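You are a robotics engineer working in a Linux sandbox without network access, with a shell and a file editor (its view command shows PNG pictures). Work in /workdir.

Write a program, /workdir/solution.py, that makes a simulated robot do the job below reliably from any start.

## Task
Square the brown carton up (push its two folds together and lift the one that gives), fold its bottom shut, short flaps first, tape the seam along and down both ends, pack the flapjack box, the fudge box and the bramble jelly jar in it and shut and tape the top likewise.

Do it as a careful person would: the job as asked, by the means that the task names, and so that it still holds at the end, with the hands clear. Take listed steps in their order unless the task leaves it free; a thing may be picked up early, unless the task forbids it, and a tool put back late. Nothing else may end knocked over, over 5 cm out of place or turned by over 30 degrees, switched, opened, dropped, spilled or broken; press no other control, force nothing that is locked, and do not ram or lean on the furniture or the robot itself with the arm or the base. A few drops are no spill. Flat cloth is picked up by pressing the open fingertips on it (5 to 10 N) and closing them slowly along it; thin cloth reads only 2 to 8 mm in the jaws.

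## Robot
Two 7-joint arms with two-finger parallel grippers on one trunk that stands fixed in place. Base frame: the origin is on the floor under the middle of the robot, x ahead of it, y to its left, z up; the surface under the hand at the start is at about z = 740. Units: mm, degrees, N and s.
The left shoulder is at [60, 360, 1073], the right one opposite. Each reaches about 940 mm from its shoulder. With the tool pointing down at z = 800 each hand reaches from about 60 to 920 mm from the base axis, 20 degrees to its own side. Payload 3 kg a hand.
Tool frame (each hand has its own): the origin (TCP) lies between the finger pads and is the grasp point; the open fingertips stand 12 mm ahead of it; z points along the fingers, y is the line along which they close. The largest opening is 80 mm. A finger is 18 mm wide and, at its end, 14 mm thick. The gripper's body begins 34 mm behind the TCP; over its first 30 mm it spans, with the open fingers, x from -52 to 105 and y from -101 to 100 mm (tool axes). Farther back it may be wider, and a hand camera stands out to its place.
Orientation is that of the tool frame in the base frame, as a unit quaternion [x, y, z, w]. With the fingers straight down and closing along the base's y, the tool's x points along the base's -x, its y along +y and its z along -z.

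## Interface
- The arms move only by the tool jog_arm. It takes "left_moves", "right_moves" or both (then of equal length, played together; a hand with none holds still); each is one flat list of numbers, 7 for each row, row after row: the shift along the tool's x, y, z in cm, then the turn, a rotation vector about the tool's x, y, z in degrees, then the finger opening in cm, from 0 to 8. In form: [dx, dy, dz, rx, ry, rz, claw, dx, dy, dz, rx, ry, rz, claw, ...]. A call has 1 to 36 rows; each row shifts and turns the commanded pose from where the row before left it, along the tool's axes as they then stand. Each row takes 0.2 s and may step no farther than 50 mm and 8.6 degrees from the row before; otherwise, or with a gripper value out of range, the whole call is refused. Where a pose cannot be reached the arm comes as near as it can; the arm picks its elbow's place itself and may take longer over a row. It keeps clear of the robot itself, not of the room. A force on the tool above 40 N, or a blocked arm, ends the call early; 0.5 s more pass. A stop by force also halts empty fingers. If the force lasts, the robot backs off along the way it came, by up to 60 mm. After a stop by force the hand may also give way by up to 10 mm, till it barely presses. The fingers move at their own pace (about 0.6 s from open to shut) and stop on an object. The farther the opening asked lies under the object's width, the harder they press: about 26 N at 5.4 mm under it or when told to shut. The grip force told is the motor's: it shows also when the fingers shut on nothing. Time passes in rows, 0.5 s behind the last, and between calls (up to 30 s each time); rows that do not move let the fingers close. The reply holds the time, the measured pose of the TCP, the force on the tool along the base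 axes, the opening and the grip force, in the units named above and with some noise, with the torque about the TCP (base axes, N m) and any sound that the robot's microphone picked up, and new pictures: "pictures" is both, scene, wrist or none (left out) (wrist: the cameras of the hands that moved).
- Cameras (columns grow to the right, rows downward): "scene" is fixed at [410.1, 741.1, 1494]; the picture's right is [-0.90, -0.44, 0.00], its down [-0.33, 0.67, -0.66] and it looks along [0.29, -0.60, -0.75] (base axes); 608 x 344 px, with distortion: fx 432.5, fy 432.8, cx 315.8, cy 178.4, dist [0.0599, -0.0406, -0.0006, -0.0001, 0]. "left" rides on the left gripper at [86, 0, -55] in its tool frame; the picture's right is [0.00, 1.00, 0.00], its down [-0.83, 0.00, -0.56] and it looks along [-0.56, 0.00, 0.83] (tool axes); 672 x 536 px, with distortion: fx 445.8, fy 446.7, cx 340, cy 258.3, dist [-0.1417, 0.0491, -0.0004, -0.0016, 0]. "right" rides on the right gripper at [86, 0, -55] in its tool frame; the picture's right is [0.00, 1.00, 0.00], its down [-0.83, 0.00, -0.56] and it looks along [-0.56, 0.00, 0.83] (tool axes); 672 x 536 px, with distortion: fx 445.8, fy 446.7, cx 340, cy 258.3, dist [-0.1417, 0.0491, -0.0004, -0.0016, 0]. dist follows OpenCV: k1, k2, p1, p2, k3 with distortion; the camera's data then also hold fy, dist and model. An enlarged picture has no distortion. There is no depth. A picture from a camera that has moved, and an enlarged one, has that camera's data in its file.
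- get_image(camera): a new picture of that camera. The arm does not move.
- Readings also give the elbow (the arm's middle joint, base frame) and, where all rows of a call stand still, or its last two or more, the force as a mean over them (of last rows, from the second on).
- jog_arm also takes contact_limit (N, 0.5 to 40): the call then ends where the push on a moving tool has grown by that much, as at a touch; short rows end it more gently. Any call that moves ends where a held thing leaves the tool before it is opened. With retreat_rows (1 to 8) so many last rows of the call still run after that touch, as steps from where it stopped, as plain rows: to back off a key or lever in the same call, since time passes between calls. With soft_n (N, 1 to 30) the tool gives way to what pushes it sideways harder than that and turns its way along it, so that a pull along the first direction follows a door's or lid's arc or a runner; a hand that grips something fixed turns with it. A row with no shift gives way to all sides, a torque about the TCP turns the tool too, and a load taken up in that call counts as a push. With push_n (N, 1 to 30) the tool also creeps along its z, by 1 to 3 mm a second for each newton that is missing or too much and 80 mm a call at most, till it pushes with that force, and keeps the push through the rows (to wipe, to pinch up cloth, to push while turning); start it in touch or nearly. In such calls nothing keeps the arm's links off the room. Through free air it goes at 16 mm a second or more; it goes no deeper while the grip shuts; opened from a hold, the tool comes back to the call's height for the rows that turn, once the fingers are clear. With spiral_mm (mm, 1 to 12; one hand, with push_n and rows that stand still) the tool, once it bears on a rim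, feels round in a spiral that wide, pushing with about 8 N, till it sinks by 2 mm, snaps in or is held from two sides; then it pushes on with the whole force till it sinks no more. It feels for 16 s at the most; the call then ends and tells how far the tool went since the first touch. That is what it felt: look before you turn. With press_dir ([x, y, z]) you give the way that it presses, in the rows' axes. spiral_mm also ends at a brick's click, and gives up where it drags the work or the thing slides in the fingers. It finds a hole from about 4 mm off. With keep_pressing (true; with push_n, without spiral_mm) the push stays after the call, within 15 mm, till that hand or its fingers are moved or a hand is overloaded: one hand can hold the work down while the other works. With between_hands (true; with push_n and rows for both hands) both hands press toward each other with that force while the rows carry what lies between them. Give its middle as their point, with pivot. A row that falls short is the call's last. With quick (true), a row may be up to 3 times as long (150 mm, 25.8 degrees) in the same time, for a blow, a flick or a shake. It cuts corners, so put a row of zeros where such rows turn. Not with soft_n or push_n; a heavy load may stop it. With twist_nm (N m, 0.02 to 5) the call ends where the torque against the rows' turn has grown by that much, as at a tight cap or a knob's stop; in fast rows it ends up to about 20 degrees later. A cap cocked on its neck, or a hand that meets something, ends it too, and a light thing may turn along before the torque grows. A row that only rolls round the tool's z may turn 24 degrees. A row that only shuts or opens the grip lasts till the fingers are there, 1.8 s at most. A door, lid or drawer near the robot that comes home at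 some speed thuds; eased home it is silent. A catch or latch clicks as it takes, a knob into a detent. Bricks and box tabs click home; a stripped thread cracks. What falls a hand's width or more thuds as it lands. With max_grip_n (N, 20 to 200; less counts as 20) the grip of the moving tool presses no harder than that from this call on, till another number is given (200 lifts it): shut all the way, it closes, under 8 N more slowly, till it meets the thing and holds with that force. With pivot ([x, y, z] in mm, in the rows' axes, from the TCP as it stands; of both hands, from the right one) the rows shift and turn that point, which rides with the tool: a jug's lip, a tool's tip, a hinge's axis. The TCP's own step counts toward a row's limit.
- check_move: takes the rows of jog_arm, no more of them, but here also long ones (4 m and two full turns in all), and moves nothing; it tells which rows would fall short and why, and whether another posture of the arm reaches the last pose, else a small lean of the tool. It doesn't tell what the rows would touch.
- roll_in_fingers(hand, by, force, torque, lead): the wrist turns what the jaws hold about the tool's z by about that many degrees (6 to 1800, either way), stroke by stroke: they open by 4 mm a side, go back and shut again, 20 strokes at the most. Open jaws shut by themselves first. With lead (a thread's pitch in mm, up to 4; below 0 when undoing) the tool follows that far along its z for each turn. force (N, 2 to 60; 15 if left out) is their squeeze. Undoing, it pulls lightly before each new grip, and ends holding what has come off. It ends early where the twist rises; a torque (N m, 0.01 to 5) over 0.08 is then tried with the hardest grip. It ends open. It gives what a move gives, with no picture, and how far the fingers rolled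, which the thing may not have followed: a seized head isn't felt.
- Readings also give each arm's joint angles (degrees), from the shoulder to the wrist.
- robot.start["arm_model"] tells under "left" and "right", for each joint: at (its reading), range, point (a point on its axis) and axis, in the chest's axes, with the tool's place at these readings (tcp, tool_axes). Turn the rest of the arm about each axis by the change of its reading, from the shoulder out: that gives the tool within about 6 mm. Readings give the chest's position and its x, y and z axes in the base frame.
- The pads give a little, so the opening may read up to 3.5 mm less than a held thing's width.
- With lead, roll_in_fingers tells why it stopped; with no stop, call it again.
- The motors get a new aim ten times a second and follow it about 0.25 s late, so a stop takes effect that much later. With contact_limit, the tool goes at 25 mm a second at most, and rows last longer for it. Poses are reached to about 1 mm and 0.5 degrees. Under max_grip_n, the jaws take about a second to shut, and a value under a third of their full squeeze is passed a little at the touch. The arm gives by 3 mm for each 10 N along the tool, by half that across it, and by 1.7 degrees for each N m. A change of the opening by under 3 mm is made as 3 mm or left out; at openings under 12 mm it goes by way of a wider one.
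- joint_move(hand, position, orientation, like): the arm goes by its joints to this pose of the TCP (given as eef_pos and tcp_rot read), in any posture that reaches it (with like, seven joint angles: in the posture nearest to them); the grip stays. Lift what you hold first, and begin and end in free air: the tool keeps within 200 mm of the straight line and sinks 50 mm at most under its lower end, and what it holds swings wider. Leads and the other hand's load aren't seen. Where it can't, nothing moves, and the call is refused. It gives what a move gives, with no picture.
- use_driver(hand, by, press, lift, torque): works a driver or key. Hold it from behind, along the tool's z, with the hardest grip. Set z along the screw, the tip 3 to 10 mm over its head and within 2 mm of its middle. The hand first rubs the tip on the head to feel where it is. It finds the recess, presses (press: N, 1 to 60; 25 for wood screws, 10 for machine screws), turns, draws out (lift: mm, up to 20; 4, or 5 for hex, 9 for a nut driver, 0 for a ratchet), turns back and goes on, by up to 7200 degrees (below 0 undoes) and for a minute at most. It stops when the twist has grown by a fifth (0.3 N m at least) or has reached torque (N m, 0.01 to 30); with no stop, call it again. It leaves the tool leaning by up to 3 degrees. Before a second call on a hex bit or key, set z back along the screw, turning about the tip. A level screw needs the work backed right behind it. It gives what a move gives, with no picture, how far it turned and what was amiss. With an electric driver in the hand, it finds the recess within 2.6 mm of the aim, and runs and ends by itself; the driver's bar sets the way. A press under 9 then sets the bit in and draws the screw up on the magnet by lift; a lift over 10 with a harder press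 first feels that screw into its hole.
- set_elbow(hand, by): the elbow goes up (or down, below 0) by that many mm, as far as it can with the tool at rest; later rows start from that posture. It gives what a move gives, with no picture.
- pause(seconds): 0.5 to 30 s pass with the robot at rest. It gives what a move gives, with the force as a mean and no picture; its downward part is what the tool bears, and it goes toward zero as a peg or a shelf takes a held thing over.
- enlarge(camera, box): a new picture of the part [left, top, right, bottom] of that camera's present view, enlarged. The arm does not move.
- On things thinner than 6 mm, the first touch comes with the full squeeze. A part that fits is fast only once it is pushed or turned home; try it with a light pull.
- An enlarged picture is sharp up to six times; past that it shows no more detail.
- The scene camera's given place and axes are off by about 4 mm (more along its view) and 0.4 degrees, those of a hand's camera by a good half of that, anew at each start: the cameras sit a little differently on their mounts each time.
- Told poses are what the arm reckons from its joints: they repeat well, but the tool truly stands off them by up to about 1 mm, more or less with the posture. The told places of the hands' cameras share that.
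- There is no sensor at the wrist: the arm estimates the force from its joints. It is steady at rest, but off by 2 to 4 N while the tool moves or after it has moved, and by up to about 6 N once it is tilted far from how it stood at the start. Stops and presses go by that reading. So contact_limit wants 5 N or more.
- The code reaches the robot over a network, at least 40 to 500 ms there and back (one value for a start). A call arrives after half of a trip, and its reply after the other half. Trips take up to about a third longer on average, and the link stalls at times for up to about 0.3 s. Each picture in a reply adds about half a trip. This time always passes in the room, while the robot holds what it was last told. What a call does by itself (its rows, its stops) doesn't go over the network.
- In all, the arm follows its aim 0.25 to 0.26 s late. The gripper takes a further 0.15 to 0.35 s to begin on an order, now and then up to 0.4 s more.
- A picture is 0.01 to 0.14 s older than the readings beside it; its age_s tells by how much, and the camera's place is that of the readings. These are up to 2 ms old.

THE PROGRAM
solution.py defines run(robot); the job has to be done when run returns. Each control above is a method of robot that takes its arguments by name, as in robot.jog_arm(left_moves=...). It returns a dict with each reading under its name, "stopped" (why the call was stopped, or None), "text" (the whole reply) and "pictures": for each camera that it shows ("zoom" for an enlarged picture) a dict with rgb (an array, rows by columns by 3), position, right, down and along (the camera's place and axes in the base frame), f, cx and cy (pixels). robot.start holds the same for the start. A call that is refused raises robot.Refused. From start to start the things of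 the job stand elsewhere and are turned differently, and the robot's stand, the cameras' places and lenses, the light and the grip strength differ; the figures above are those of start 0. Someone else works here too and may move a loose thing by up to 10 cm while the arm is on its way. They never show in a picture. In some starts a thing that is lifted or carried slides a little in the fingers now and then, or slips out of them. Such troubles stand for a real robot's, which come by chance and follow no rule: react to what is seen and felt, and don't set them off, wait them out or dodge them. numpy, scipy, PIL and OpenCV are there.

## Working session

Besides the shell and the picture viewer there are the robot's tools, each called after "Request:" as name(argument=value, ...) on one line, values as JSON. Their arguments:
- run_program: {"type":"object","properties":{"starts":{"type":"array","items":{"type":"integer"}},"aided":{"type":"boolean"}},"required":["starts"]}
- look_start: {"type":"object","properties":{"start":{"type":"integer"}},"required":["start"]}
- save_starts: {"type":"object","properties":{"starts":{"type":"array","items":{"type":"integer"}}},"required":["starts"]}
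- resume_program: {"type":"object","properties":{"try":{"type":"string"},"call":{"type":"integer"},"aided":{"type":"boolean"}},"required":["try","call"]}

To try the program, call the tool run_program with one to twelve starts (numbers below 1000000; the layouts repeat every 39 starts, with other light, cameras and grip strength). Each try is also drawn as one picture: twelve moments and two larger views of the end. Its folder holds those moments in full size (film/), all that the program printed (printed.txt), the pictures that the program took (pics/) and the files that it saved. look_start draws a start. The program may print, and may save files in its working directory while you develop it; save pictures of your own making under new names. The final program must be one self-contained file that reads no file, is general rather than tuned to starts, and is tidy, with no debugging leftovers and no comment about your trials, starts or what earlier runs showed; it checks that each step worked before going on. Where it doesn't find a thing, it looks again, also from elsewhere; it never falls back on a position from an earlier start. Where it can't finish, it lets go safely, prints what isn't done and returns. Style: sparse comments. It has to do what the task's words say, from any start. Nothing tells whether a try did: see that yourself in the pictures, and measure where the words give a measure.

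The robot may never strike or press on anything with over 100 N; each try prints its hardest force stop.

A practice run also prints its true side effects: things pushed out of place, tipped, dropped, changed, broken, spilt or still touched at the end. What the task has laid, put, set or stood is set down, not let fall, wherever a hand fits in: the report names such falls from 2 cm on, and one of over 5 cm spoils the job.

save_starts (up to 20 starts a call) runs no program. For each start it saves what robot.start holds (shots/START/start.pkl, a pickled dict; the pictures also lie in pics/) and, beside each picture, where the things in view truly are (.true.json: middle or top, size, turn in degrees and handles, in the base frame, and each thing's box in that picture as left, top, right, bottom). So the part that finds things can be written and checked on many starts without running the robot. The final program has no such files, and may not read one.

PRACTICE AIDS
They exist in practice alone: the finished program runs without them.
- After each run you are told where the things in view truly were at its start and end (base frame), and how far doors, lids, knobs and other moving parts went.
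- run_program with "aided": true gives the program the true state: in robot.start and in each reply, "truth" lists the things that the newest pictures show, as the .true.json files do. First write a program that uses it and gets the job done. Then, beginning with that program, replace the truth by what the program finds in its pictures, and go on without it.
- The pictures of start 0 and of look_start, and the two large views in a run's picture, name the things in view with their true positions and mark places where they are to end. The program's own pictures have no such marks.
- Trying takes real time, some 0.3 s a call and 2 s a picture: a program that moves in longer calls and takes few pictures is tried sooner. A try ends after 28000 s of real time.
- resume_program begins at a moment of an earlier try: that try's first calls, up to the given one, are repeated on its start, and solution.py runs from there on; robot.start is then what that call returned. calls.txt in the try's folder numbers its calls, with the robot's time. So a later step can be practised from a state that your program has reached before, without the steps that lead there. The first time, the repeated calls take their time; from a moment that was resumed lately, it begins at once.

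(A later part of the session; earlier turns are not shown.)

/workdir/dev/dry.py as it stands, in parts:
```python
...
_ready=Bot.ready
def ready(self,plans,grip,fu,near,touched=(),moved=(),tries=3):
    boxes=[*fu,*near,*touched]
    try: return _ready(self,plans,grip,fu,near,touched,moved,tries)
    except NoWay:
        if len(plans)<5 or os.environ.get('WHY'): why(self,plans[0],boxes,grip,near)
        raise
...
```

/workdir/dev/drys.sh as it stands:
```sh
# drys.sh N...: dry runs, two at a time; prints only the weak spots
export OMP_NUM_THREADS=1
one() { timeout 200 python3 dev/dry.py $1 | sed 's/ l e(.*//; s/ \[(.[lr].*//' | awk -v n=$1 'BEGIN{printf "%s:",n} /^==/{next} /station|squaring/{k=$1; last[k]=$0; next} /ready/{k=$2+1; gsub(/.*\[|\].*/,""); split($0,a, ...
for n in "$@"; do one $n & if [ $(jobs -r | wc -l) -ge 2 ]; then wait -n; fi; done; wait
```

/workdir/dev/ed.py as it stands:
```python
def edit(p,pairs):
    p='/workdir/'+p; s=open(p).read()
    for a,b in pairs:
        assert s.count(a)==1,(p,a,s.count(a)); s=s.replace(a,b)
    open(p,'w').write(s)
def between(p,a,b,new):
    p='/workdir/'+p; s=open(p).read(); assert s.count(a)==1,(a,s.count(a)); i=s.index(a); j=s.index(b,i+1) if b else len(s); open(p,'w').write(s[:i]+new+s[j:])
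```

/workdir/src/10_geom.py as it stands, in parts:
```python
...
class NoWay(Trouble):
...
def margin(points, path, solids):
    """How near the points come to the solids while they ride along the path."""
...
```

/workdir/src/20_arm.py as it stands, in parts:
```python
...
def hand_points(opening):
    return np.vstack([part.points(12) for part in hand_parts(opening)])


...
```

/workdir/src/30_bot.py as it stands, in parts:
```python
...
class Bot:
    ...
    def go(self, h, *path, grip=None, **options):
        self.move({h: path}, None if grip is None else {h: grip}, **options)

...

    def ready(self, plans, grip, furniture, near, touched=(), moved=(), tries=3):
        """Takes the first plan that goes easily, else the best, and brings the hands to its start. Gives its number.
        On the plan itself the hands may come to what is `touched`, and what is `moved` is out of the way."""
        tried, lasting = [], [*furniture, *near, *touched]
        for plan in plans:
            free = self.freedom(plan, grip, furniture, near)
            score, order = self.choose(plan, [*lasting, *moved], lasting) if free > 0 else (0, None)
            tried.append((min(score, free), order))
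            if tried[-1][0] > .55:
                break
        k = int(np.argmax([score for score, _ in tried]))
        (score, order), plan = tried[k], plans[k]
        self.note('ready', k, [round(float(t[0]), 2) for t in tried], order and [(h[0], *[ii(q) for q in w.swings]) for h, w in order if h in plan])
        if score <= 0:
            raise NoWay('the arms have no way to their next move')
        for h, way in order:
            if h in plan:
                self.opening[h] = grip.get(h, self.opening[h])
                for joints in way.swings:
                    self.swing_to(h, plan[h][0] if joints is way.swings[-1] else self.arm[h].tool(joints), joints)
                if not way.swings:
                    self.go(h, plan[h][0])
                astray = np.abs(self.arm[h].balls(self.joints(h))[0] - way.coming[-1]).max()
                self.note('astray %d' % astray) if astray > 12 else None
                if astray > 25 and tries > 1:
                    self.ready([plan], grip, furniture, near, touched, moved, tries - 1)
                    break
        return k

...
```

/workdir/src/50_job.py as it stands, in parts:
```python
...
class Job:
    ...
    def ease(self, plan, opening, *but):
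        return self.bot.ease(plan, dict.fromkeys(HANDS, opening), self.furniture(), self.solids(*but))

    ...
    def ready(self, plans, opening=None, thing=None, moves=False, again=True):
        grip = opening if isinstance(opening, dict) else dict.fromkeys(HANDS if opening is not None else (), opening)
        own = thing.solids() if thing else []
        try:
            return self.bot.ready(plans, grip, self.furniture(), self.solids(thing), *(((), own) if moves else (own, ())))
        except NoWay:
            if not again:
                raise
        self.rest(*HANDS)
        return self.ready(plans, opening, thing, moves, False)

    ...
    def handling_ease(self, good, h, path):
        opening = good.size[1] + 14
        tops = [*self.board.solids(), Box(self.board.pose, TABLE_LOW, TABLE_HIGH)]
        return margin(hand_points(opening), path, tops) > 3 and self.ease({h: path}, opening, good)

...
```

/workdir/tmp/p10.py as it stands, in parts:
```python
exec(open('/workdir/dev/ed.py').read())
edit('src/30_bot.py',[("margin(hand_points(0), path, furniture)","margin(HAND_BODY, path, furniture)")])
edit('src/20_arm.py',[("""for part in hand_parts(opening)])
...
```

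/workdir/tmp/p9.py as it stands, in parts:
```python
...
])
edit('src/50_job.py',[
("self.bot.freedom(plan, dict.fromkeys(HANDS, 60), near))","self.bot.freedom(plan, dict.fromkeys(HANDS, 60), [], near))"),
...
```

```bash
cd /workdir; cat > tmp/p11.py <<'EOF'
exec(open('/workdir/dev/ed.py').read())
edit('src/50_job.py',[("return margin(hand_points(opening), path, tops) > 3 and self.ease({h: path}, opening, good)","return self.ease({h: path}, opening, good) if margin(hand_points(opening), path, tops) > 3 else 0")])
EOF
python3 tmp/p11.py; sh dev/build.sh; W=200 bash dev/drys.sh 29 2 4 6 8 10 11 13 15 16 17 19 20 24 26 27 30 32 35 36 37 | sed 's/| station/|/; s/squaring.*//'
```

```text
2: flapjack[ 0.26 ] short[ 0.28 ] pinned[ 0.27 ] (283,19s) | (-82,10,0) -18 0 0.66 
29: pressed pinned[ 0.21 ] short[ 0.27 ] (309,31s) | (-35,10,0) -18 3 0.66 
4: (285,22s) | (-60,10,0) -18 0 0.66 
6: (282,23s) | (-60,10,0) -18 0 0.66 
8: short[ 0.25 ] (283,25s) | (-104,10,0) -18 7 0.61 
10: pressed hold[ 0.0 gap142/6 ] (293,20s) | (-82,10,0) -18 0 0.64 
13: (283,26s) | (-82,10,0) -18 0 0.66 
11: short[ 0.27 ] (283,39s) | (-60,10,0) -6 18 0.66 
15: flapjack[ gap249/2 ] (282,23s) | (-60,10,0) -18 0 0.66 
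16: pressed short[ 0.26 ] (292,30s) | (-104,10,0) -18 5 0.60 
17: (283,18s) | (-82,10,0) -18 0 0.66 
19: pinned[ 0.13 ] (283,27s) | (-60,10,0) -18 0 0.66 
20: astray 17 hold[ gap193/8 ] spread[ gap183/2 ] short[ 0.17 ] (282,29s) | (-104,10,0) -18 7 0.66 
24: short[ 0.28 ] (283,23s) | (-60,10,0) -18 0 0.66 
26: (282,23s) | (-35,10,0) -24 2 0.66 
27: (282,20s) | (-82,10,0) -24 0 0.66 
30: (282,22s) | (-60,10,0) -18 0 0.66 
32: pressed spread[ gap121/5 ] (293,23s) | (-82,10,0) -18 0 0.66 
35: short[ 0.29 ] (283,24s) | (-82,10,0) -18 1 0.66 
36: astray 13 flapjack[ gap244/8 ] astray 14 short[ 0.23 ] taped[ gap205/3 ] (283,29s) | (-60,10,0) -18 1 0.66 
37: astray 19 (285,19s) | (-82,10,0) -18 0 0.66 
```

```bash
cd /workdir; for n in 10 20 36 32 15; do grep -B1 -A1 "??" tmp/dry_start$n/log.txt | grep -v "^--" | cut -c1-140; done; grep -h "out of reach" runs/05[0-2]*/log.txt | cut -c1-220 | head -20
```

```text
    ready 0 [0.0] [('r', '(-13,-17,58,98,78,87,35)', '(38,63,-46,62,150,77,87)'), ('l',)]
  ?? call 263 arm gap 142 bad 6 (27,15) left 3 (-40,9,64,136,-27,19,21) 6
  ! 263 jog_arm  {'heard': 'rip, snap'}
    ready 0 [0.66] [('r', '(17,46,-7,64,119,66,83)'), ('l',)]
  ?? call 92 arm gap 193 bad 8 (27,15) left 4 (-70,-7,102,130,0,25,16) 8
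  ! 92 jog_arm  {'heard': 'rip, snap'}
    ready 0 [1.0] [('r',)]
  ?? call 157 arm gap 183 bad 2 (27,19) right 1 (-84,11,110,133,-3,39,-34) 2
158 310s spread l e(0,0,0) F(0,0,0) r e(0,0,0) F(0,0,0) | br(0,100,2) ba(0,-60,11) -89.0 0 lw=2
    ready 0 [1.0] [('l',)]
  ?? call 159 arm gap 244 bad 8 (31,39) left 4 (-102,-17,106,131,17,48,-61) 8
    astray 13
    ready 0 [1.0] [('r',)]
  ?? call 280 arm gap 205 bad 3 (27,19) right 1 (-74,-8,81,122,9,65,-16) 3
281 513s taped l e(0,0,0) F(0,0,0) r e(0,0,0) F(0,0,0) | br(0,100,2) ba(0,-60,11) -89.0 0 lw=2
    ready 0 [1.0] [('l',)]
  ?? call 166 arm gap 121 bad 5 (30,30) left 4 (-56,-10,73,129,30,48,-73) 5
    ready 0 [1.0] [('r',)]
    ready 0 [1.0] [('l',)]
  ?? call 159 arm gap 249 bad 2 (31,39) left 4 (106,-14,-106,131,-23,50,-40) 2
    ready 0 [1.0] [('l', '(96,-29,-90,136,-62,57,-67)')]
  ! 139 jog_arm  {'right hand out of reach, approached as far as the arm can': "row 21 (row 21: the arm would meet the robot's body; short by 5.0 mm and 1.0 degrees)", 'the right upper arm leant on something, up to 18 N'
  ! 233 jog_arm  {'right hand out of reach, approached as far as the arm can': 'row 16 (row 16: the arm would meet the other arm; short by 9.0 mm and 0.0 degrees)'}
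  ! 234 jog_arm  {'left hand out of reach, approached as far as the arm can': 'row 5 (row 5: the arm would meet the other arm; short by 20.0 mm and 0.0 degrees)'}
  ! 191 jog_arm  {'right hand out of reach, approached as far as the arm can': "row 1 (row 1: the arm can't take that pose from this posture; short by 0.0 mm and 3.0 degrees)"}
  ! 152 jog_arm  {'right hand out of reach, approached as far as the arm can': "row 15 (row 15: the arm would meet the robot's body; short by 7.0 mm and 2.0 degrees)", 'heard': 'rip'}
  ! 190 jog_arm  {'right hand out of reach, approached as far as the arm can': "row 15 (row 15: the arm would meet the robot's body; short by 7.0 mm and 2.0 degrees)"}
  ! 232 jog_arm  {'right hand out of reach, approached as far as the arm can': "row 14 (row 14: the arm would meet the robot's body; short by 6.0 mm and 2.0 degrees)", 'heard': 'rip'}
  ! 148 jog_arm  {'right hand out of reach, approached as far as the arm can': "row 16 (row 16: the arm would meet the robot's body; short by 7.0 mm and 2.0 degrees)"}
  ! 186 jog_arm  {'right hand out of reach, approached as far as the arm can': "row 19 (row 19: the arm would meet the robot's body; short by 5.0 mm and 1.0 degrees)", 'the right upper arm leant on something, up to 5 N':
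  ! 224 jog_arm  {'right hand out of reach, approached as far as the arm can': "row 16 (row 16: the arm would meet the robot's body; short by 6.0 mm and 2.0 degrees)"}
```

```bash
cd /workdir; cat > tmp/p12.py <<'EOF'
exec(open('/workdir/dev/ed.py').read())
edit('src/30_bot.py',[
("touched=(), moved=(), tries=3):","touched=(), moved=(), least=0, tries=3):"),
("        if score <= 0:\n            raise NoWay('the arms","        if score <= least:\n            raise NoWay('the arms"),
("self.go(h, plan[h][0])\n","self.go(h, plan[h][0], leeway=15)\n"),
("near, touched, moved, tries - 1)","near, touched, moved, least, tries - 1)"),
])
edit('src/50_job.py',[
("*(((), own) if moves else (own, ())))","*(((), own) if moves else (own, ())), .1 * again)"),
])
edit('dev/dry.py',[("touched=(),moved=(),tries=3):","touched=(),moved=(),least=0,tries=3):"),("near,touched,moved,tries)","near,touched,moved,least,tries)")])
EOF
python3 tmp/p12.py; sh dev/build.sh; W=250 bash dev/drys.sh 10 12 23 21 | sed 's/| station/|/; s/squaring.*//'; cp -r src tmp/src_053
```

```text
10: pressed hold[ 0.0 ] (295,35s) | (-82,10,0) -18 0 0.64 
12: pressed squeezed[ 0.07 0.07 ] (298,43s) | (-60,10,0) -12 14 0.42 
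23: room flapjack box 17 ['left', 'right'] True room fudge box 42 ['left', 'right'] True pressed slid room flapjack box 17 ['left', 'right'] True bramble[ 0.06 ] flapjack[ 0.0 0.0 ] fudge[ 0.0 ] bramble[ 0.0 0.0 ] (350,49s) | (-104,115,0) 42 
21: room flapjack box 135 ['left', 'right'] True flapjack[ 0.0 ] room fudge box 23 ['left', 'right'] True fudge[ 0.0 ] pressed slid flapjack[ 0.0 ] fudge[ 0.0 ] bramble[ 0.0 0.0 ] (352,45s) | (-104,100,0) 42 2 0.37 
```

Request:
run_program(starts=[53,60,61,62,70,77,51,44,67,64,68,96], aided=true)

```text
start 53: the program ran to its end; ended at 569 s after 230 calls; force stops 0; side effects: none; picture: runs/055_start53/film.png
truly, at the start (base frame, mm): brown carton middle [589.0, -364.0, 754.0], turned -135.0 degrees; flapjack box middle [785.0, -196.0, 772.0], turned 51.0 degrees; brown carton inside top [557.0, -333.0, 835.0], turned -135.0 degrees; fudge box middle [628.0, -119.0, 770.0], turned 63.0 degrees; bramble jelly jar middle [850.0, -305.0, 783.0], turned 168.0 degrees; brown carton back wall middle [475.0, -477.0, 763.0], turned to 178.0 degrees (shut 90.0, open 0.0); brown carton right wall middle [450.0, -502.0, 757.0], turned to 2.0 degrees (shut 90.0, open 0.0); brown carton right bottom flap middle [389.0, -440.0, 757.0], turned to -0.0 degrees (shut 90.0, open 0.0); brown carton back bottom flap middle [411.0, -412.0, 763.0], turned to 0.0 degrees (shut 90.0, open 0.0); brown carton right top flap middle [512.0, -564.0, 757.0], turned to -0.0 degrees (shut 90.0, open 0.0); brown carton back top flap middle [540.0, -542.0, 763.0], turned to 0.0 degrees (shut 90.0, open 0.0); blue tape gun middle [305.0, -651.0, 781.0], turned -40.0 degrees; packing board middle [518.0, -435.0, 746.0],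 turned -135.0 degrees; brown carton left bottom flap middle [552.0, -277.0, 760.0], turned to 0.0 degrees (shut 90.0, open 0.0); brown carton front bottom flap middle [524.0, -299.0, 754.0], turned to 0.0 degrees (shut 90.0, open 0.0); brown carton left wall middle [614.0, -340.0, 760.0], turned to 2.0 degrees (shut 90.0, open 0.0)
truly, at the end (base frame, mm): brown carton middle [562.0, -165.0, 804.0], turned -4.0 degrees; flapjack box middle [785.0, -196.0, 772.0], turned 51.0 degrees; fudge box middle [631.0, -115.0, 770.0], turned 64.0 degrees; bramble jelly jar middle [850.0, -305.0, 783.0], turned 168.0 degrees; blue tape gun middle [307.0, -650.0, 781.0], turned -40.0 degrees
truly, parts that move: brown carton back wall turns from 90 (shut) to 0 (open) degrees: 178 at the start, 47 to 178 on the way, 91.1 at the end; brown carton right wall turns from 90 (shut) to 0 (open) degrees: 2 at the start, 2 to 133 on the way, 88.9 at the end; brown carton right bottom flap turns from 90 (shut) to 0 (open) degrees: -0 at the start, -0 to 111 on the way, 89.8 at the end; brown carton back bottom flap turns from 90 (shut) to 0 (open) degrees: 0 at the start, -106 to 90.7 on the way, 90 at the end; brown carton right top flap turns from 90 (shut) to 0 (open) degrees: -0 at the start, -0 to 0.4 on the way, 0.3 at the end; brown carton back top flap turns from 90 (shut) to 0 (open) degrees: 0 at the start, 0 to 2 on the way, 1.1 at the end; brown carton left bottom flap turns from 90 (shut) to 0 (open) degrees: 0 at the start, 0 to 111.3 on the way, 89.8 at the end; brown carton front bottom flap turns from 90 (shut) to 0 (open) degrees: 0 at the start, -105.7 to 90.3 on the way, 90.1 at the end
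Stopped: the arms have no way to their next move. Not done: turn the carton over, pack the flapjack box, pack the fudge box, pack the bramble jelly jar, fold the top shut, tape the top.

start 60: the program ran to its end; ended at 597 s after 260 calls; force stops 0; side effects: none; picture: runs/055_start60/film.png
truly, at the start (base frame, mm): brown carton middle [618.0, -349.0, 754.0], turned -135.0 degrees; flapjack box middle [808.0, -90.0, 767.0], turned 134.0 degrees; brown carton inside top [587.0, -317.0, 835.0], turned -135.0 degrees; fudge box middle [670.0, -126.0, 770.0], turned -71.0 degrees; bramble jelly jar middle [782.0, -305.0, 783.0], turned 130.0 degrees; brown carton back bottom flap middle [440.0, -397.0, 763.0], turned to 0.0 degrees (shut 90.0, open 0.0); brown carton back wall middle [504.0, -462.0, 763.0], turned to 178.0 degrees (shut 90.0, open 0.0); packing board middle [547.0, -419.0, 746.0], turned -135.0 degrees; brown carton back top flap middle [569.0, -527.0, 763.0], turned to 0.0 degrees (shut 90.0, open 0.0); brown carton front bottom flap middle [554.0, -284.0, 754.0], turned to 0.0 degrees (shut 90.0, open 0.0); blue tape gun middle [334.0, -635.0, 781.0], turned -40.0 degrees; brown carton left bottom flap middle [581.0, -262.0, 760.0], turned to 0.0 degrees (shut 90.0, open 0.0); brown carton left wall middle [643.0, -324.0, 760.0], turned to 2.0 degrees (shut 90.0, open 0.0); brown carton front top flap middle [682.0, -414.0, 754.0], turned to 0.0 degrees (shut 90.0, open 0.0); brown carton left top flap middle [704.0, -387.0, 760.0], turned to 0.0 degrees (shut 90.0, open 0.0)
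truly, at the end (base frame, mm): brown carton middle [547.0, -173.0, 883.0], turned -177.0 degrees; flapjack box middle [806.0, -163.0, 772.0], turned 135.0 degrees; brown carton inside top [552.0, -255.0, 928.0], turned -177.0 degrees; fudge box middle [710.0, -73.0, 770.0], turned 0.0 degrees; bramble jelly jar middle [782.0, -305.0, 783.0], turned 130.0 degrees; blue tape gun middle [265.0, -637.0, 781.0], turned -1.0 degrees; brown carton back wall middle [554.0, -337.0, 883.0], turned to 90.6 degrees (shut 90.0, open 0.0); brown carton back bottom flap middle [552.0, -296.0, 934.0], turned to 90.1 degrees (shut 90.0, open 0.0); brown carton right bottom flap middle [475.0, -259.0, 930.0], turned to 89.9 degrees (shut 90.0, open 0.0); brown carton right wall middle [434.0, -261.0, 883.0], turned to 89.4 degrees (shut 90.0, open 0.0); packing board middle [547.0, -419.0, 746.0], turned -135.0 degrees; brown carton back top flap middle [554.0, -336.0, 792.0], turned to 0.7 degrees (shut 90.0, open 0.0)
truly, parts that move: brown carton back bottom flap turns from 90 (shut) to 0 (open) degrees: 0 at the start, -106 to 90.7 on the way, 90.1 at the end; brown carton back wall turns from 90 (shut) to 0 (open) degrees: 178 at the start, 47.2 to 178 on the way, 90.6 at the end; brown carton back top flap turns from 90 (shut) to 0 (open) degrees: 0 at the start, -0.2 to 1.4 on the way, 0.7 at the end; brown carton front bottom flap turns from 90 (shut) to 0 (open) degrees: 0 at the start, -105.2 to 90.3 on the way, 90.2 at the end; brown carton left bottom flap turns from 90 (shut) to 0 (open) degrees: 0 at the start, 0 to 112.8 on the way, 89.9 at the end; brown carton left wall turns from 90 (shut) to 0 (open) degrees: 2 at the start, 2 to 132.8 on the way, 89.4 at the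 end; brown carton front top flap turns from 90 (shut) to 0 (open) degrees: 0 at the start, -0.1 to 1.3 on the way, 0.5 at the end; brown carton left top flap turns from 90 (shut) to 0 (open) degrees: 0 at the start, 0 to 0 on the way, 0 at the end
Stopped: the arms have no way to their next move. Not done: tape the bottom, turn the carton over, pack the flapjack box, pack the fudge box, pack the bramble jelly jar, fold the top shut, tape the top.

start 61: the program ran to its end; ended at 270 s after 94 calls; force stops 0; side effects: none; picture: runs/055_start61/film.png
truly, at the start (base frame, mm): brown carton middle [597.0, -361.0, 754.0], turned -135.0 degrees; flapjack box middle [755.0, -193.0, 772.0], turned -68.0 degrees; brown carton inside top [566.0, -329.0, 835.0], turned -135.0 degrees; fudge box middle [641.0, -122.0, 770.0], turned 155.0 degrees; bramble jelly jar middle [813.0, -337.0, 783.0], turned -159.0 degrees; brown carton right wall middle [459.0, -499.0, 757.0], turned to 2.0 degrees (shut 90.0, open 0.0); brown carton back wall middle [484.0, -474.0, 763.0], turned to 178.0 degrees (shut 90.0, open 0.0); brown carton right bottom flap middle [397.0, -437.0, 757.0], turned to -0.0 degrees (shut 90.0, open 0.0); blue tape gun middle [315.0, -648.0, 781.0], turned -40.0 degrees; brown carton back bottom flap middle [419.0, -409.0, 763.0], turned to 0.0 degrees (shut 90.0, open 0.0); brown carton right top flap middle [521.0, -560.0, 757.0], turned to -0.0 degrees (shut 90.0, open 0.0); brown carton back top flap middle [549.0, -538.0, 763.0], turned to 0.0 degrees (shut 90.0, open 0.0); packing board middle [526.0, -431.0, 746.0], turned -135.0 degrees; brown carton front bottom flap middle [532.0, -296.0, 754.0], turned to 0.0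 degrees (shut 90.0, open 0.0); brown carton front top flap middle [662.0, -425.0, 754.0], turned to 0.0 degrees (shut 90.0, open 0.0); brown carton left wall middle [622.0, -336.0, 760.0], turned to 2.0 degrees (shut 90.0, open 0.0)
truly, at the end (base frame, mm): brown carton middle [553.0, -326.0, 754.0], turned -144.0 degrees; flapjack box middle [826.0, -222.0, 772.0], turned 90.0 degrees; brown carton inside top [526.0, -290.0, 835.0], turned -144.0 degrees; fudge box middle [689.0, -84.0, 770.0], turned -90.0 degrees; bramble jelly jar middle [813.0, -337.0, 783.0], turned -159.0 degrees; blue tape gun middle [315.0, -648.0, 781.0], turned -40.0 degrees; brown carton right top flap middle [447.0, -512.0, 757.0], turned to 0.0 degrees (shut 90.0, open 0.0); brown carton back top flap middle [477.0, -494.0, 763.0], turned to 0.3 degrees (shut 90.0, open 0.0); brown carton right wall middle [395.0, -441.0, 757.0], turned to 2.0 degrees (shut 90.0, open 0.0); brown carton back wall middle [423.0, -420.0, 763.0], turned to 178.0 degrees (shut 90.0, open 0.0)
truly, parts that move: brown carton right wall turns from 90 (shut) to 0 (open) degrees: 2 at the start, 2 to 2 on the way, 2 at the end; brown carton back wall turns from 90 (shut) to 0 (open) degrees: 178 at the start, 178 to 178 on the way, 178 at the end; brown carton right bottom flap turns from 90 (shut) to 0 (open) degrees: -0 at the start, -0 to -0 on the way, 0 at the end; brown carton back bottom flap turns from 90 (shut) to 0 (open) degrees: 0 at the start, 0 to 0 on the way, 0 at the end; brown carton right top flap turns from 90 (shut) to 0 (open) degrees: -0 at the start, -0 to -0 on the way, 0 at the end; brown carton back top flap turns from 90 (shut) to 0 (open) degrees: 0 at the start, 0 to 0.3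 on the way, 0.3 at the end; brown carton front bottom flap turns from 90 (shut) to 0 (open) degrees: 0 at the start, 0 to 0.1 on the way, 0.1 at the end; brown carton front top flap turns from 90 (shut) to 0 (open) degrees: 0 at the start, 0 to 0.1 on the way, 0.1 at the end
Stopped: there is no room to square the carton up. Not done: square the carton up, fold the bottom shut, tape the bottom, turn the carton over, pack the flapjack box, pack the fudge box, pack the bramble jelly jar, fold the top shut, tape the top.

start 62: the program ran to its end; ended at 565 s after 232 calls; force stops 1, the hardest at 40 N; side effects: none; picture: runs/055_start62/film.png
truly, at the start (base frame, mm): brown carton middle [607.0, -358.0, 754.0], turned -135.0 degrees; flapjack box middle [759.0, -199.0, 772.0], turned -140.0 degrees; brown carton inside top [575.0, -326.0, 835.0], turned -135.0 degrees; fudge box middle [648.0, -107.0, 770.0], turned -80.0 degrees; bramble jelly jar middle [817.0, -248.0, 783.0], turned 115.0 degrees; brown carton right wall middle [469.0, -496.0, 757.0], turned to 2.0 degrees (shut 90.0, open 0.0); brown carton back wall middle [494.0, -471.0, 763.0], turned to 178.0 degrees (shut 90.0, open 0.0); brown carton right bottom flap middle [407.0, -434.0, 757.0], turned to -0.0 degrees (shut 90.0, open 0.0); blue tape gun middle [324.0, -645.0, 781.0], turned -40.0 degrees; brown carton back bottom flap middle [429.0, -406.0, 763.0], turned to 0.0 degrees (shut 90.0, open 0.0); brown carton right top flap middle [531.0, -558.0, 757.0], turned to -0.0 degrees (shut 90.0, open 0.0); brown carton back top flap middle [558.0, -535.0, 763.0], turned to 0.0 degrees (shut 90.0, open 0.0); packing board middle [536.0, -429.0, 746.0], turned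 -135.0 degrees; brown carton left bottom flap middle [570.0, -271.0, 760.0], turned to 0.0 degrees (shut 90.0, open 0.0); brown carton front bottom flap middle [542.0, -293.0, 754.0], turned to 0.0 degrees (shut 90.0, open 0.0); brown carton front top flap middle [671.0, -422.0, 754.0], turned to 0.0 degrees (shut 90.0, open 0.0)
truly, at the end (base frame, mm): brown carton middle [547.0, -191.0, 883.0], turned 177.0 degrees; flapjack box middle [758.0, -199.0, 772.0], turned -140.0 degrees; brown carton inside top [542.0, -273.0, 928.0], turned 177.0 degrees; fudge box middle [698.0, -82.0, 770.0], turned 0.0 degrees; bramble jelly jar middle [816.0, -249.0, 783.0], turned 115.0 degrees; blue tape gun middle [325.0, -646.0, 781.0], turned -36.0 degrees; brown carton back wall middle [533.0, -354.0, 883.0], turned to 91.7 degrees (shut 90.0, open 0.0); brown carton back bottom flap middle [535.0, -314.0, 934.0], turned to 90.1 degrees (shut 90.0, open 0.0); brown carton right bottom flap middle [464.0, -269.0, 930.0], turned to 89.9 degrees (shut 90.0, open 0.0); brown carton right wall middle [423.0, -266.0, 883.0], turned to 88.3 degrees (shut 90.0, open 0.0); packing board middle [535.0, -429.0, 746.0], turned -135.0 degrees; brown carton back top flap middle [533.0, -353.0, 792.0], turned to 1.1 degrees (shut 90.0, open 0.0); brown carton left bottom flap middle [616.0, -276.0, 930.0], turned to 89.9 degrees (shut 90.0, open 0.0); brown carton front bottom flap middle [545.0, -232.0, 934.0], turned to 90.2 degrees (shut 90.0, open 0.0)
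truly, parts that move: brown carton right wall turns from 90 (shut) to 0 (open) degrees: 2 at the start, 2 to 133.2 on the way, 88.3 at the end; brown carton back wall turns from 90 (shut) to 0 (open) degrees: 178 at the start, 46.8 to 178 on the way, 91.7 at the end; brown carton right bottom flap turns from 90 (shut) to 0 (open) degrees: -0 at the start, -0 to 110.5 on the way, 89.9 at the end; brown carton back bottom flap turns from 90 (shut) to 0 (open) degrees: 0 at the start, -106.7 to 90.7 on the way, 90.1 at the end; brown carton right top flap turns from 90 (shut) to 0 (open) degrees: -0 at the start, -0 to 0.2 on the way, 0.2 at the end; brown carton back top flap turns from 90 (shut) to 0 (open) degrees: 0 at the start, 0 to 1.7 on the way, 1.1 at the end; brown carton left bottom flap turns from 90 (shut) to 0 (open) degrees: 0 at the start, 0 to 111.7 on the way, 89.9 at the end; brown carton front bottom flap turns from 90 (shut) to 0 (open) degrees: 0 at the start, -105.5 to 90.3 on the way, 90.2 at the end
Stopped: a move was stopped in row 11 (right hand): the held thing left the tool. Not done: tape the bottom, turn the carton over, pack the flapjack box, pack the fudge box, pack the bramble jelly jar, fold the top shut, tape the top.

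start 70: the program ran to its end; ended at 963 s after 379 calls; force stops 0; side effects: none; picture: runs/055_start70/film.png
truly, at the start (base frame, mm): brown carton middle [606.0, -358.0, 754.0], turned -135.0 degrees; flapjack box middle [818.0, -169.0, 772.0], turned 65.0 degrees; brown carton inside top [575.0, -326.0, 835.0], turned -135.0 degrees; fudge box middle [717.0, -127.0, 770.0], turned 25.0 degrees; bramble jelly jar middle [867.0, -288.0, 783.0], turned -94.0 degrees; brown carton back bottom flap middle [429.0, -405.0, 763.0], turned to 0.0 degrees (shut 90.0, open 0.0); brown carton back wall middle [493.0, -470.0, 763.0], turned to 178.0 degrees (shut 90.0, open 0.0); packing board middle [535.0, -428.0, 746.0], turned -135.0 degrees; brown carton front bottom flap middle [542.0, -293.0, 754.0], turned to 0.0 degrees (shut 90.0, open 0.0); brown carton left bottom flap middle [570.0, -271.0, 760.0], turned to 0.0 degrees (shut 90.0, open 0.0); brown carton back top flap middle [557.0, -535.0, 763.0], turned to 0.0 degrees (shut 90.0, open 0.0); brown carton left wall middle [631.0, -333.0, 760.0], turned to 2.0 degrees (shut 90.0, open 0.0); brown carton front top flap middle [671.0, -422.0, 754.0], turned to 0.0 degrees (shut 90.0, open 0.0); blue tape gun middle [323.0, -644.0, 781.0], turned -40.0 degrees; brown carton left top flap middle [693.0, -395.0, 760.0], turned to 0.0 degrees (shut 90.0, open 0.0)
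truly, at the end (base frame, mm): brown carton middle [548.0, -189.0, 804.0], turned -3.0 degrees; blue tape gun middle [328.0, -643.0, 781.0], turned -40.0 degrees
truly, parts that move: brown carton back bottom flap turns from 90 (shut) to 0 (open) degrees: 0 at the start, -105.6 to 90.8 on the way, 90 at the end; brown carton back wall turns from 90 (shut) to 0 (open) degrees: 178 at the start, 47.1 to 178 on the way, 91.2 at the end; brown carton front bottom flap turns from 90 (shut) to 0 (open) degrees: 0 at the start, -105.7 to 90.3 on the way, 90 at the end; brown carton left bottom flap turns from 90 (shut) to 0 (open) degrees: 0 at the start, 0 to 111.9 on the way, 89.7 at the end; brown carton back top flap turns from 90 (shut) to 0 (open) degrees: 0 at the start, -104.2 to 90 on the way, 89.9 at the end; brown carton left wall turns from 90 (shut) to 0 (open) degrees: 2 at the start, 2 to 132.9 on the way, 88.8 at the end; brown carton front top flap turns from 90 (shut) to 0 (open) degrees: 0 at the start, -103.5 to 90 on the way, 90 at the end; brown carton left top flap turns from 90 (shut) to 0 (open) degrees: 0 at the start, 0 to 106.9 on the way, 89.7 at the end

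start 77: the program ran to its end; ended at 793 s after 350 calls; force stops 0; side effects: none; picture: runs/055_start77/film.png
truly, at the start (base frame, mm): brown carton middle [611.0, -340.0, 754.0], turned -135.0 degrees; flapjack box middle [840.0, -182.0, 772.0], turned -73.0 degrees; brown carton inside top [579.0, -308.0, 835.0], turned -135.0 degrees; fudge box middle [650.0, -142.0, 770.0], turned 151.0 degrees; bramble jelly jar middle [789.0, -316.0, 783.0], turned 132.0 degrees; brown carton back wall middle [497.0, -453.0, 763.0], turned to 178.0 degrees (shut 90.0, open 0.0); brown carton left bottom flap middle [574.0, -253.0, 760.0], turned to 0.0 degrees (shut 90.0, open 0.0); brown carton back top flap middle [561.0, -518.0, 763.0], turned to 0.0 degrees (shut 90.0, open 0.0); brown carton front bottom flap middle [546.0, -275.0, 754.0], turned to 0.0 degrees (shut 90.0, open 0.0); brown carton back bottom flap middle [433.0, -388.0, 763.0], turned to 0.0 degrees (shut 90.0, open 0.0); packing board middle [540.0, -410.0, 746.0], turned -135.0 degrees; blue tape gun middle [327.0, -626.0, 781.0], turned -40.0 degrees; brown carton left wall middle [636.0, -315.0, 760.0], turned to 2.0 degrees (shut 90.0, open 0.0); brown carton front top flap middle [675.0, -405.0, 754.0], turned to 0.0 degrees (shut 90.0, open 0.0); brown carton left top flap middle [697.0, -378.0, 760.0], turned to 0.0 degrees (shut 90.0, open 0.0)
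truly, at the end (base frame, mm): brown carton middle [542.0, -185.0, 804.0], turned -3.0 degrees; blue tape gun middle [332.0, -630.0, 781.0], turned -40.0 degrees; brown carton back top flap middle [535.0, -308.0, 855.0], turned to 89.5 degrees (shut 90.0, open 0.0); brown carton back wall middle [533.0, -349.0, 804.0], turned to 90.2 degrees (shut 90.0, open 0.0); brown carton left top flap middle [462.0, -263.0, 851.0], turned to 89.7 degrees (shut 90.0, open 0.0); packing board middle [539.0, -410.0, 746.0], turned -135.0 degrees; brown carton left wall middle [421.0, -260.0, 804.0], turned to 89.8 degrees (shut 90.0, open 0.0)
truly, parts that move: brown carton back wall turns from 90 (shut) to 0 (open) degrees: 178 at the start, 47.1 to 178 on the way, 90.2 at the end; brown carton left bottom flap turns from 90 (shut) to 0 (open) degrees: 0 at the start, 0 to 112.3 on the way, 89.7 at the end; brown carton back top flap turns from 90 (shut) to 0 (open) degrees: 0 at the start, -104 to 89.7 on the way, 89.5 at the end; brown carton front bottom flap turns from 90 (shut) to 0 (open) degrees: 0 at the start, -105.5 to 90.3 on the way, 90 at the end; brown carton back bottom flap turns from 90 (shut) to 0 (open) degrees: 0 at the start, -106.2 to 91 on the way, 90 at the end; brown carton left wall turns from 90 (shut) to 0 (open) degrees: 2 at the start, 2 to 132.9 on the way, 89.8 at the end; brown carton front top flap turns from 90 (shut) to 0 (open) degrees: 0 at the start, -103.7 to 89.5 on the way, 89.5 at the end; brown carton left top flap turns from 90 (shut) to 0 (open) degrees: 0 at the start, 0 to 108.2 on the way, 89.7 at the end

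start 51: the program ran to its end; ended at 675 s after 285 calls; force stops 0; side effects: none; picture: runs/055_start51/film.png
truly, at the start (base frame, mm): brown carton middle [595.0, 105.0, 754.0], turned -87.0 degrees; flapjack box middle [697.0, 323.0, 772.0], turned -5.0 degrees; brown carton inside top [551.0, 103.0, 835.0], turned -87.0 degrees; fudge box middle [444.0, 435.0, 770.0], turned 167.0 degrees; bramble jelly jar middle [722.0, 424.0, 783.0], turned -78.0 degrees; brown carton back bottom flap middle [512.0, -59.0, 763.0], turned to 0.0 degrees (shut 90.0, open 0.0); brown carton back wall middle [603.0, -55.0, 763.0], turned to 178.0 degrees (shut 90.0, open 0.0); brown carton left bottom flap middle [506.0, 136.0, 760.0], turned to 0.0 degrees (shut 90.0, open 0.0); packing board middle [577.0, 43.0, 746.0], turned -90.0 degrees; brown carton front bottom flap middle [504.0, 100.0, 754.0], turned to 0.0 degrees (shut 90.0, open 0.0); brown carton left wall middle [594.0, 140.0, 760.0], turned to 2.0 degrees (shut 90.0, open 0.0); brown carton back top flap middle [694.0, -50.0, 763.0], turned to 0.0 degrees (shut 90.0, open 0.0); brown carton front top flap middle [687.0, 109.0, 754.0], turned to 0.0 degrees (shut 90.0, open 0.0); brown carton left top flap middle [681.0, 144.0, 760.0], turned to 0.0 degrees (shut 90.0, open 0.0); blue tape gun middle [580.0, -259.0, 781.0], turned 5.0 degrees
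truly, at the end (base frame, mm): brown carton middle [534.0, 133.0, 804.0], turned -14.0 degrees; flapjack box middle [516.0, 71.0, 775.0], turned 76.0 degrees; fudge box middle [513.0, 60.0, 813.0], turned 76.0 degrees; bramble jelly jar middle [571.0, 40.0, 791.0], turned -116.0 degrees; brown carton back top flap middle [491.0, -61.0, 876.0], turned to -59.4 degrees (shut 90.0, open 0.0); brown carton back wall middle [499.0, -27.0, 804.0], turned to 91.5 degrees (shut 90.0, open 0.0); brown carton left top flap middle [440.0, 73.0, 868.0], turned to 65.6 degrees (shut 90.0, open 0.0); blue tape gun middle [582.0, -258.0, 781.0], turned 5.0 degrees; brown carton right top flap middle [594.0, 33.0, 868.0], turned to 65.7 degrees (shut 90.0, open 0.0); brown carton front top flap middle [543.0, 167.0, 876.0], turned to -59.1 degrees (shut 90.0, open 0.0); mandarin middle [339.0, 779.0, 878.0], turned 160.0 degrees; brown carton left wall middle [403.0, 81.0, 804.0], turned to 88.5 degrees (shut 90.0, open 0.0); brown carton back bottom flap middle [509.0, 13.0, 754.0], turned to 90.0 degrees (shut 90.0, open 0.0); apple middle [348.0, 754.0, 827.0], turned -160.0 degrees; orange middle [281.0, 728.0, 832.0], turned -86.0 degrees; apple middle [274.0, 774.0, 891.0], turned -2.0 degrees
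truly, parts that move: brown carton back bottom flap turns from 90 (shut) to 0 (open) degrees: 0 at the start, -106.2 to 90.8 on the way, 90 at the end; brown carton back wall turns from 90 (shut) to 0 (open) degrees: 178 at the start, 47.1 to 178 on the way, 91.5 at the end; brown carton left bottom flap turns from 90 (shut) to 0 (open) degrees: 0 at the start, 0 to 110 on the way, 89.7 at the end; brown carton front bottom flap turns from 90 (shut) to 0 (open) degrees: 0 at the start, -106.4 to 90.3 on the way, 90 at the end; brown carton left wall turns from 90 (shut) to 0 (open) degrees: 2 at the start, 2 to 132.9 on the way, 88.5 at the end; brown carton back top flap turns from 90 (shut) to 0 (open) degrees: 0 at the start, -104.5 to 1.6 on the way, -59.4 at the end; brown carton front top flap turns from 90 (shut) to 0 (open) degrees: 0 at the start, -104.1 to 1 on the way, -59.1 at the end; brown carton left top flap turns from 90 (shut) to 0 (open) degrees: 0 at the start, 0 to 109.8 on the way, 65.6 at the end
Stopped: the short flaps did not stay folded. Not done: fold the top shut, tape the top.

start 44: the program ran to its end; ended at 649 s after 287 calls; force stops 0; side effects: none; picture: runs/055_start44/film.png
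truly, at the start (base frame, mm): brown carton middle [627.0, 121.0, 754.0], turned -91.0 degrees; flapjack box middle [698.0, 438.0, 767.0], turned -1.0 degrees; brown carton inside top [582.0, 121.0, 835.0], turned -91.0 degrees; fudge box middle [506.0, 412.0, 770.0], turned -166.0 degrees; bramble jelly jar middle [658.0, 291.0, 783.0], turned 118.0 degrees; brown carton back bottom flap middle [533.0, -38.0, 763.0], turned to 0.0 degrees (shut 90.0, open 0.0); brown carton back wall middle [624.0, -39.0, 763.0], turned to 178.0 degrees (shut 90.0, open 0.0); brown carton front bottom flap middle [535.0, 122.0, 754.0], turned to 0.0 degrees (shut 90.0, open 0.0); packing board middle [625.0, 21.0, 746.0], turned -91.0 degrees; brown carton left bottom flap middle [540.0, 157.0, 760.0], turned to 0.0 degrees (shut 90.0, open 0.0); mandarin middle [389.0, 778.0, 878.0], turned 160.0 degrees; orange middle [331.0, 728.0, 832.0], turned -86.0 degrees; blue tape gun middle [624.0, -282.0, 781.0], turned 4.0 degrees; brown carton back top flap middle [715.0, -41.0, 763.0], turned to 0.0 degrees (shut 90.0, open 0.0); apple middle [324.0, 774.0, 891.0], turned -2.0 degrees; apple middle [398.0, 754.0, 827.0], turned -160.0 degrees
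truly, at the end (base frame, mm): brown carton middle [614.0, 109.0, 804.0], turned -19.0 degrees; brown carton back top flap middle [575.0, -8.0, 855.0], turned to 89.9 degrees (shut 90.0, open 0.0); brown carton back wall middle [561.0, -46.0, 804.0], turned to 90.3 degrees (shut 90.0, open 0.0); blue tape gun middle [627.0, -276.0, 781.0], turned 4.0 degrees; brown carton left top flap middle [516.0, 56.0, 851.0], turned to 89.7 degrees (shut 90.0, open 0.0); mandarin middle [389.0, 778.0, 878.0], turned 160.0 degrees; orange middle [331.0, 728.0, 832.0], turned -86.0 degrees; apple middle [324.0, 774.0, 891.0], turned -2.0 degrees; brown carton right top flap middle [660.0, 7.0, 851.0], turned to 89.7 degrees (shut 90.0, open 0.0); apple middle [398.0, 754.0, 827.0], turned -160.0 degrees; brown carton front top flap middle [601.0, 70.0, 855.0], turned to 90.0 degrees (shut 90.0, open 0.0); brown carton left wall middle [477.0, 69.0, 804.0], turned to 89.7 degrees (shut 90.0, open 0.0); brown carton back bottom flap middle [575.0, -8.0, 754.0], turned to 90.0 degrees (shut 90.0, open 0.0); plum middle [362.0, 824.0, 880.0], turned -126.0 degrees; fruit bowl middle [350.0, 789.0, 817.0], turned 180.0 degrees; brown carton left bottom flap middle [516.0, 56.0, 757.0], turned to 89.7 degrees (shut 90.0, open 0.0)
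truly, parts that move: brown carton back bottom flap turns from 90 (shut) to 0 (open) degrees: 0 at the start, -106 to 90.9 on the way, 90 at the end; brown carton back wall turns from 90 (shut) to 0 (open) degrees: 178 at the start, 47.5 to 178 on the way, 90.3 at the end; brown carton front bottom flap turns from 90 (shut) to 0 (open) degrees: 0 at the start, -104 to 90.3 on the way, 90 at the end; brown carton left bottom flap turns from 90 (shut) to 0 (open) degrees: 0 at the start, 0 to 110.4 on the way, 89.7 at the end; brown carton back top flap turns from 90 (shut) to 0 (open) degrees: 0 at the start, -104.5 to 90 on the way, 89.9 at the end; brown carton left wall turns from 90 (shut) to 0 (open) degrees: 2 at the start, 2 to 132.5 on the way, 89.7 at the end; brown carton left top flap turns from 90 (shut) to 0 (open) degrees: 0 at the start, 0 to 107.1 on the way, 89.7 at the end; brown carton front top flap turns from 90 (shut) to 0 (open) degrees: 0 at the start, -100.9 to 90 on the way, 90 at the end

start 67: the program ran to its end; ended at 288 s after 108 calls; force stops 0; side effects: none; picture: runs/055_start67/film.png
truly, at the start (base frame, mm): brown carton middle [571.0, 149.0, 754.0], turned -90.0 degrees; flapjack box middle [565.0, 413.0, 772.0], turned 34.0 degrees; brown carton inside top [527.0, 149.0, 835.0], turned -90.0 degrees; fudge box middle [432.0, 345.0, 770.0], turned -49.0 degrees; bramble jelly jar middle [579.0, 304.0, 783.0], turned 102.0 degrees; brown carton back bottom flap middle [481.0, -12.0, 763.0], turned to 0.0 degrees (shut 90.0, open 0.0); brown carton back wall middle [572.0, -11.0, 763.0], turned to 178.0 degrees (shut 90.0, open 0.0); packing board middle [572.0, 49.0, 746.0], turned -90.0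 degrees; brown carton front bottom flap middle [480.0, 148.0, 754.0], turned to 0.0 degrees (shut 90.0, open 0.0); brown carton back top flap middle [663.0, -11.0, 763.0], turned to 0.0 degrees (shut 90.0, open 0.0); brown carton left bottom flap middle [484.0, 184.0, 760.0], turned to 0.0 degrees (shut 90.0, open 0.0); brown carton left wall middle [571.0, 184.0, 760.0], turned to 2.0 degrees (shut 90.0, open 0.0); brown carton front top flap middle [663.0, 149.0, 754.0], turned to 0.0 degrees (shut 90.0, open 0.0); brown carton left top flap middle [659.0, 184.0, 760.0], turned to 0.0 degrees (shut 90.0, open 0.0); blue tape gun middle [577.0, -254.0, 781.0], turned 5.0 degrees
truly, at the end (base frame, mm): brown carton middle [526.0, 138.0, 883.0], turned 169.0 degrees; flapjack box middle [565.0, 413.0, 772.0], turned 34.0 degrees; brown carton inside top [511.0, 58.0, 928.0], turned 169.0 degrees; fudge box middle [432.0, 345.0, 770.0], turned -49.0 degrees; bramble jelly jar middle [579.0, 304.0, 783.0], turned 102.0 degrees; brown carton back bottom flap middle [486.0, -57.0, 954.0], turned to -60.2 degrees (shut 90.0, open 0.0); brown carton back wall middle [493.0, -22.0, 883.0], turned to 90.7 degrees (shut 90.0, open 0.0); brown carton right bottom flap middle [432.0, 73.0, 945.0], turned to 69.0 degrees (shut 90.0, open 0.0); brown carton front bottom flap middle [533.0, 173.0, 954.0], turned to -60.4 degrees (shut 90.0, open 0.0); brown carton left bottom flap middle [587.0, 43.0, 945.0], turned to 68.0 degrees (shut 90.0, open 0.0); brown carton right wall middle [395.0, 80.0, 883.0], turned to 89.3 degrees (shut 90.0, open 0.0); brown carton back top flap middle [493.0, -22.0, 792.0], turned to 0.4 degrees (shut 90.0, open 0.0); blue tape gun middle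 [577.0, -254.0, 781.0], turned 5.0 degrees; brown carton left wall middle [624.0, 35.0, 883.0], turned to 89.3 degrees (shut 90.0, open 0.0); brown carton right top flap middle [395.0, 80.0, 796.0], turned to 0.4 degrees (shut 90.0, open 0.0); brown carton left top flap middle [624.0, 35.0, 796.0], turned to 0.0 degrees (shut 90.0, open 0.0)
truly, parts that move: brown carton back bottom flap turns from 90 (shut) to 0 (open) degrees: 0 at the start, -106.2 to 0 on the way, -60.2 at the end; brown carton back wall turns from 90 (shut) to 0 (open) degrees: 178 at the start, 47.1 to 178 on the way, 90.7 at the end; brown carton front bottom flap turns from 90 (shut) to 0 (open) degrees: 0 at the start, -106.7 to 0.1 on the way, -60.4 at the end; brown carton back top flap turns from 90 (shut) to 0 (open) degrees: 0 at the start, 0 to 0.8 on the way, 0.4 at the end; brown carton left bottom flap turns from 90 (shut) to 0 (open) degrees: 0 at the start, 0 to 113.5 on the way, 68 at the end; brown carton left wall turns from 90 (shut) to 0 (open) degrees: 2 at the start, 2 to 132.9 on the way, 89.3 at the end; brown carton front top flap turns from 90 (shut) to 0 (open) degrees: 0 at the start, 0 to 1 on the way, 0.9 at the end; brown carton left top flap turns from 90 (shut) to 0 (open) degrees: 0 at the start, 0 to 0 on the way, 0 at the end
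Stopped: the short flaps did not stay folded. Not done: fold the bottom shut, tape the bottom, turn the carton over, pack the flapjack box, pack the fudge box, pack the bramble jelly jar, fold the top shut, tape the top.

start 64: the program ran to its end; ended at 341 s after 107 calls; force stops 0; side effects: none; picture: runs/055_start64/film.png
truly, at the start (base frame, mm): brown carton middle [570.0, 103.0, 754.0], turned -90.0 degrees; flapjack box middle [595.0, 378.0, 772.0], turned 173.0 degrees; brown carton inside top [526.0, 103.0, 835.0], turned -90.0 degrees; fudge box middle [473.0, 352.0, 770.0], turned 26.0 degrees; bramble jelly jar middle [672.0, 261.0, 783.0], turned 1.0 degrees; brown carton back wall middle [570.0, -57.0, 763.0], turned to 178.0 degrees (shut 90.0, open 0.0); brown carton back top flap middle [661.0, -58.0, 763.0], turned to 0.0 degrees (shut 90.0, open 0.0); brown carton back bottom flap middle [478.0, -57.0, 763.0], turned to 0.0 degrees (shut 90.0, open 0.0); packing board middle [570.0, 3.0, 746.0], turned -90.0 degrees; brown carton front top flap middle [662.0, 102.0, 754.0], turned to 0.0 degrees (shut 90.0, open 0.0); brown carton left wall middle [570.0, 138.0, 760.0], turned to 2.0 degrees (shut 90.0, open 0.0); brown carton front bottom flap middle [479.0, 103.0, 754.0], turned to 0.0 degrees (shut 90.0, open 0.0); brown carton left top flap middle [658.0, 137.0, 760.0], turned to 0.0 degrees (shut 90.0, open 0.0); brown carton left bottom flap middle [483.0, 138.0, 760.0], turned to 0.0 degrees (shut 90.0, open 0.0); blue tape gun middle [573.0, -300.0, 781.0], turned 5.0 degrees
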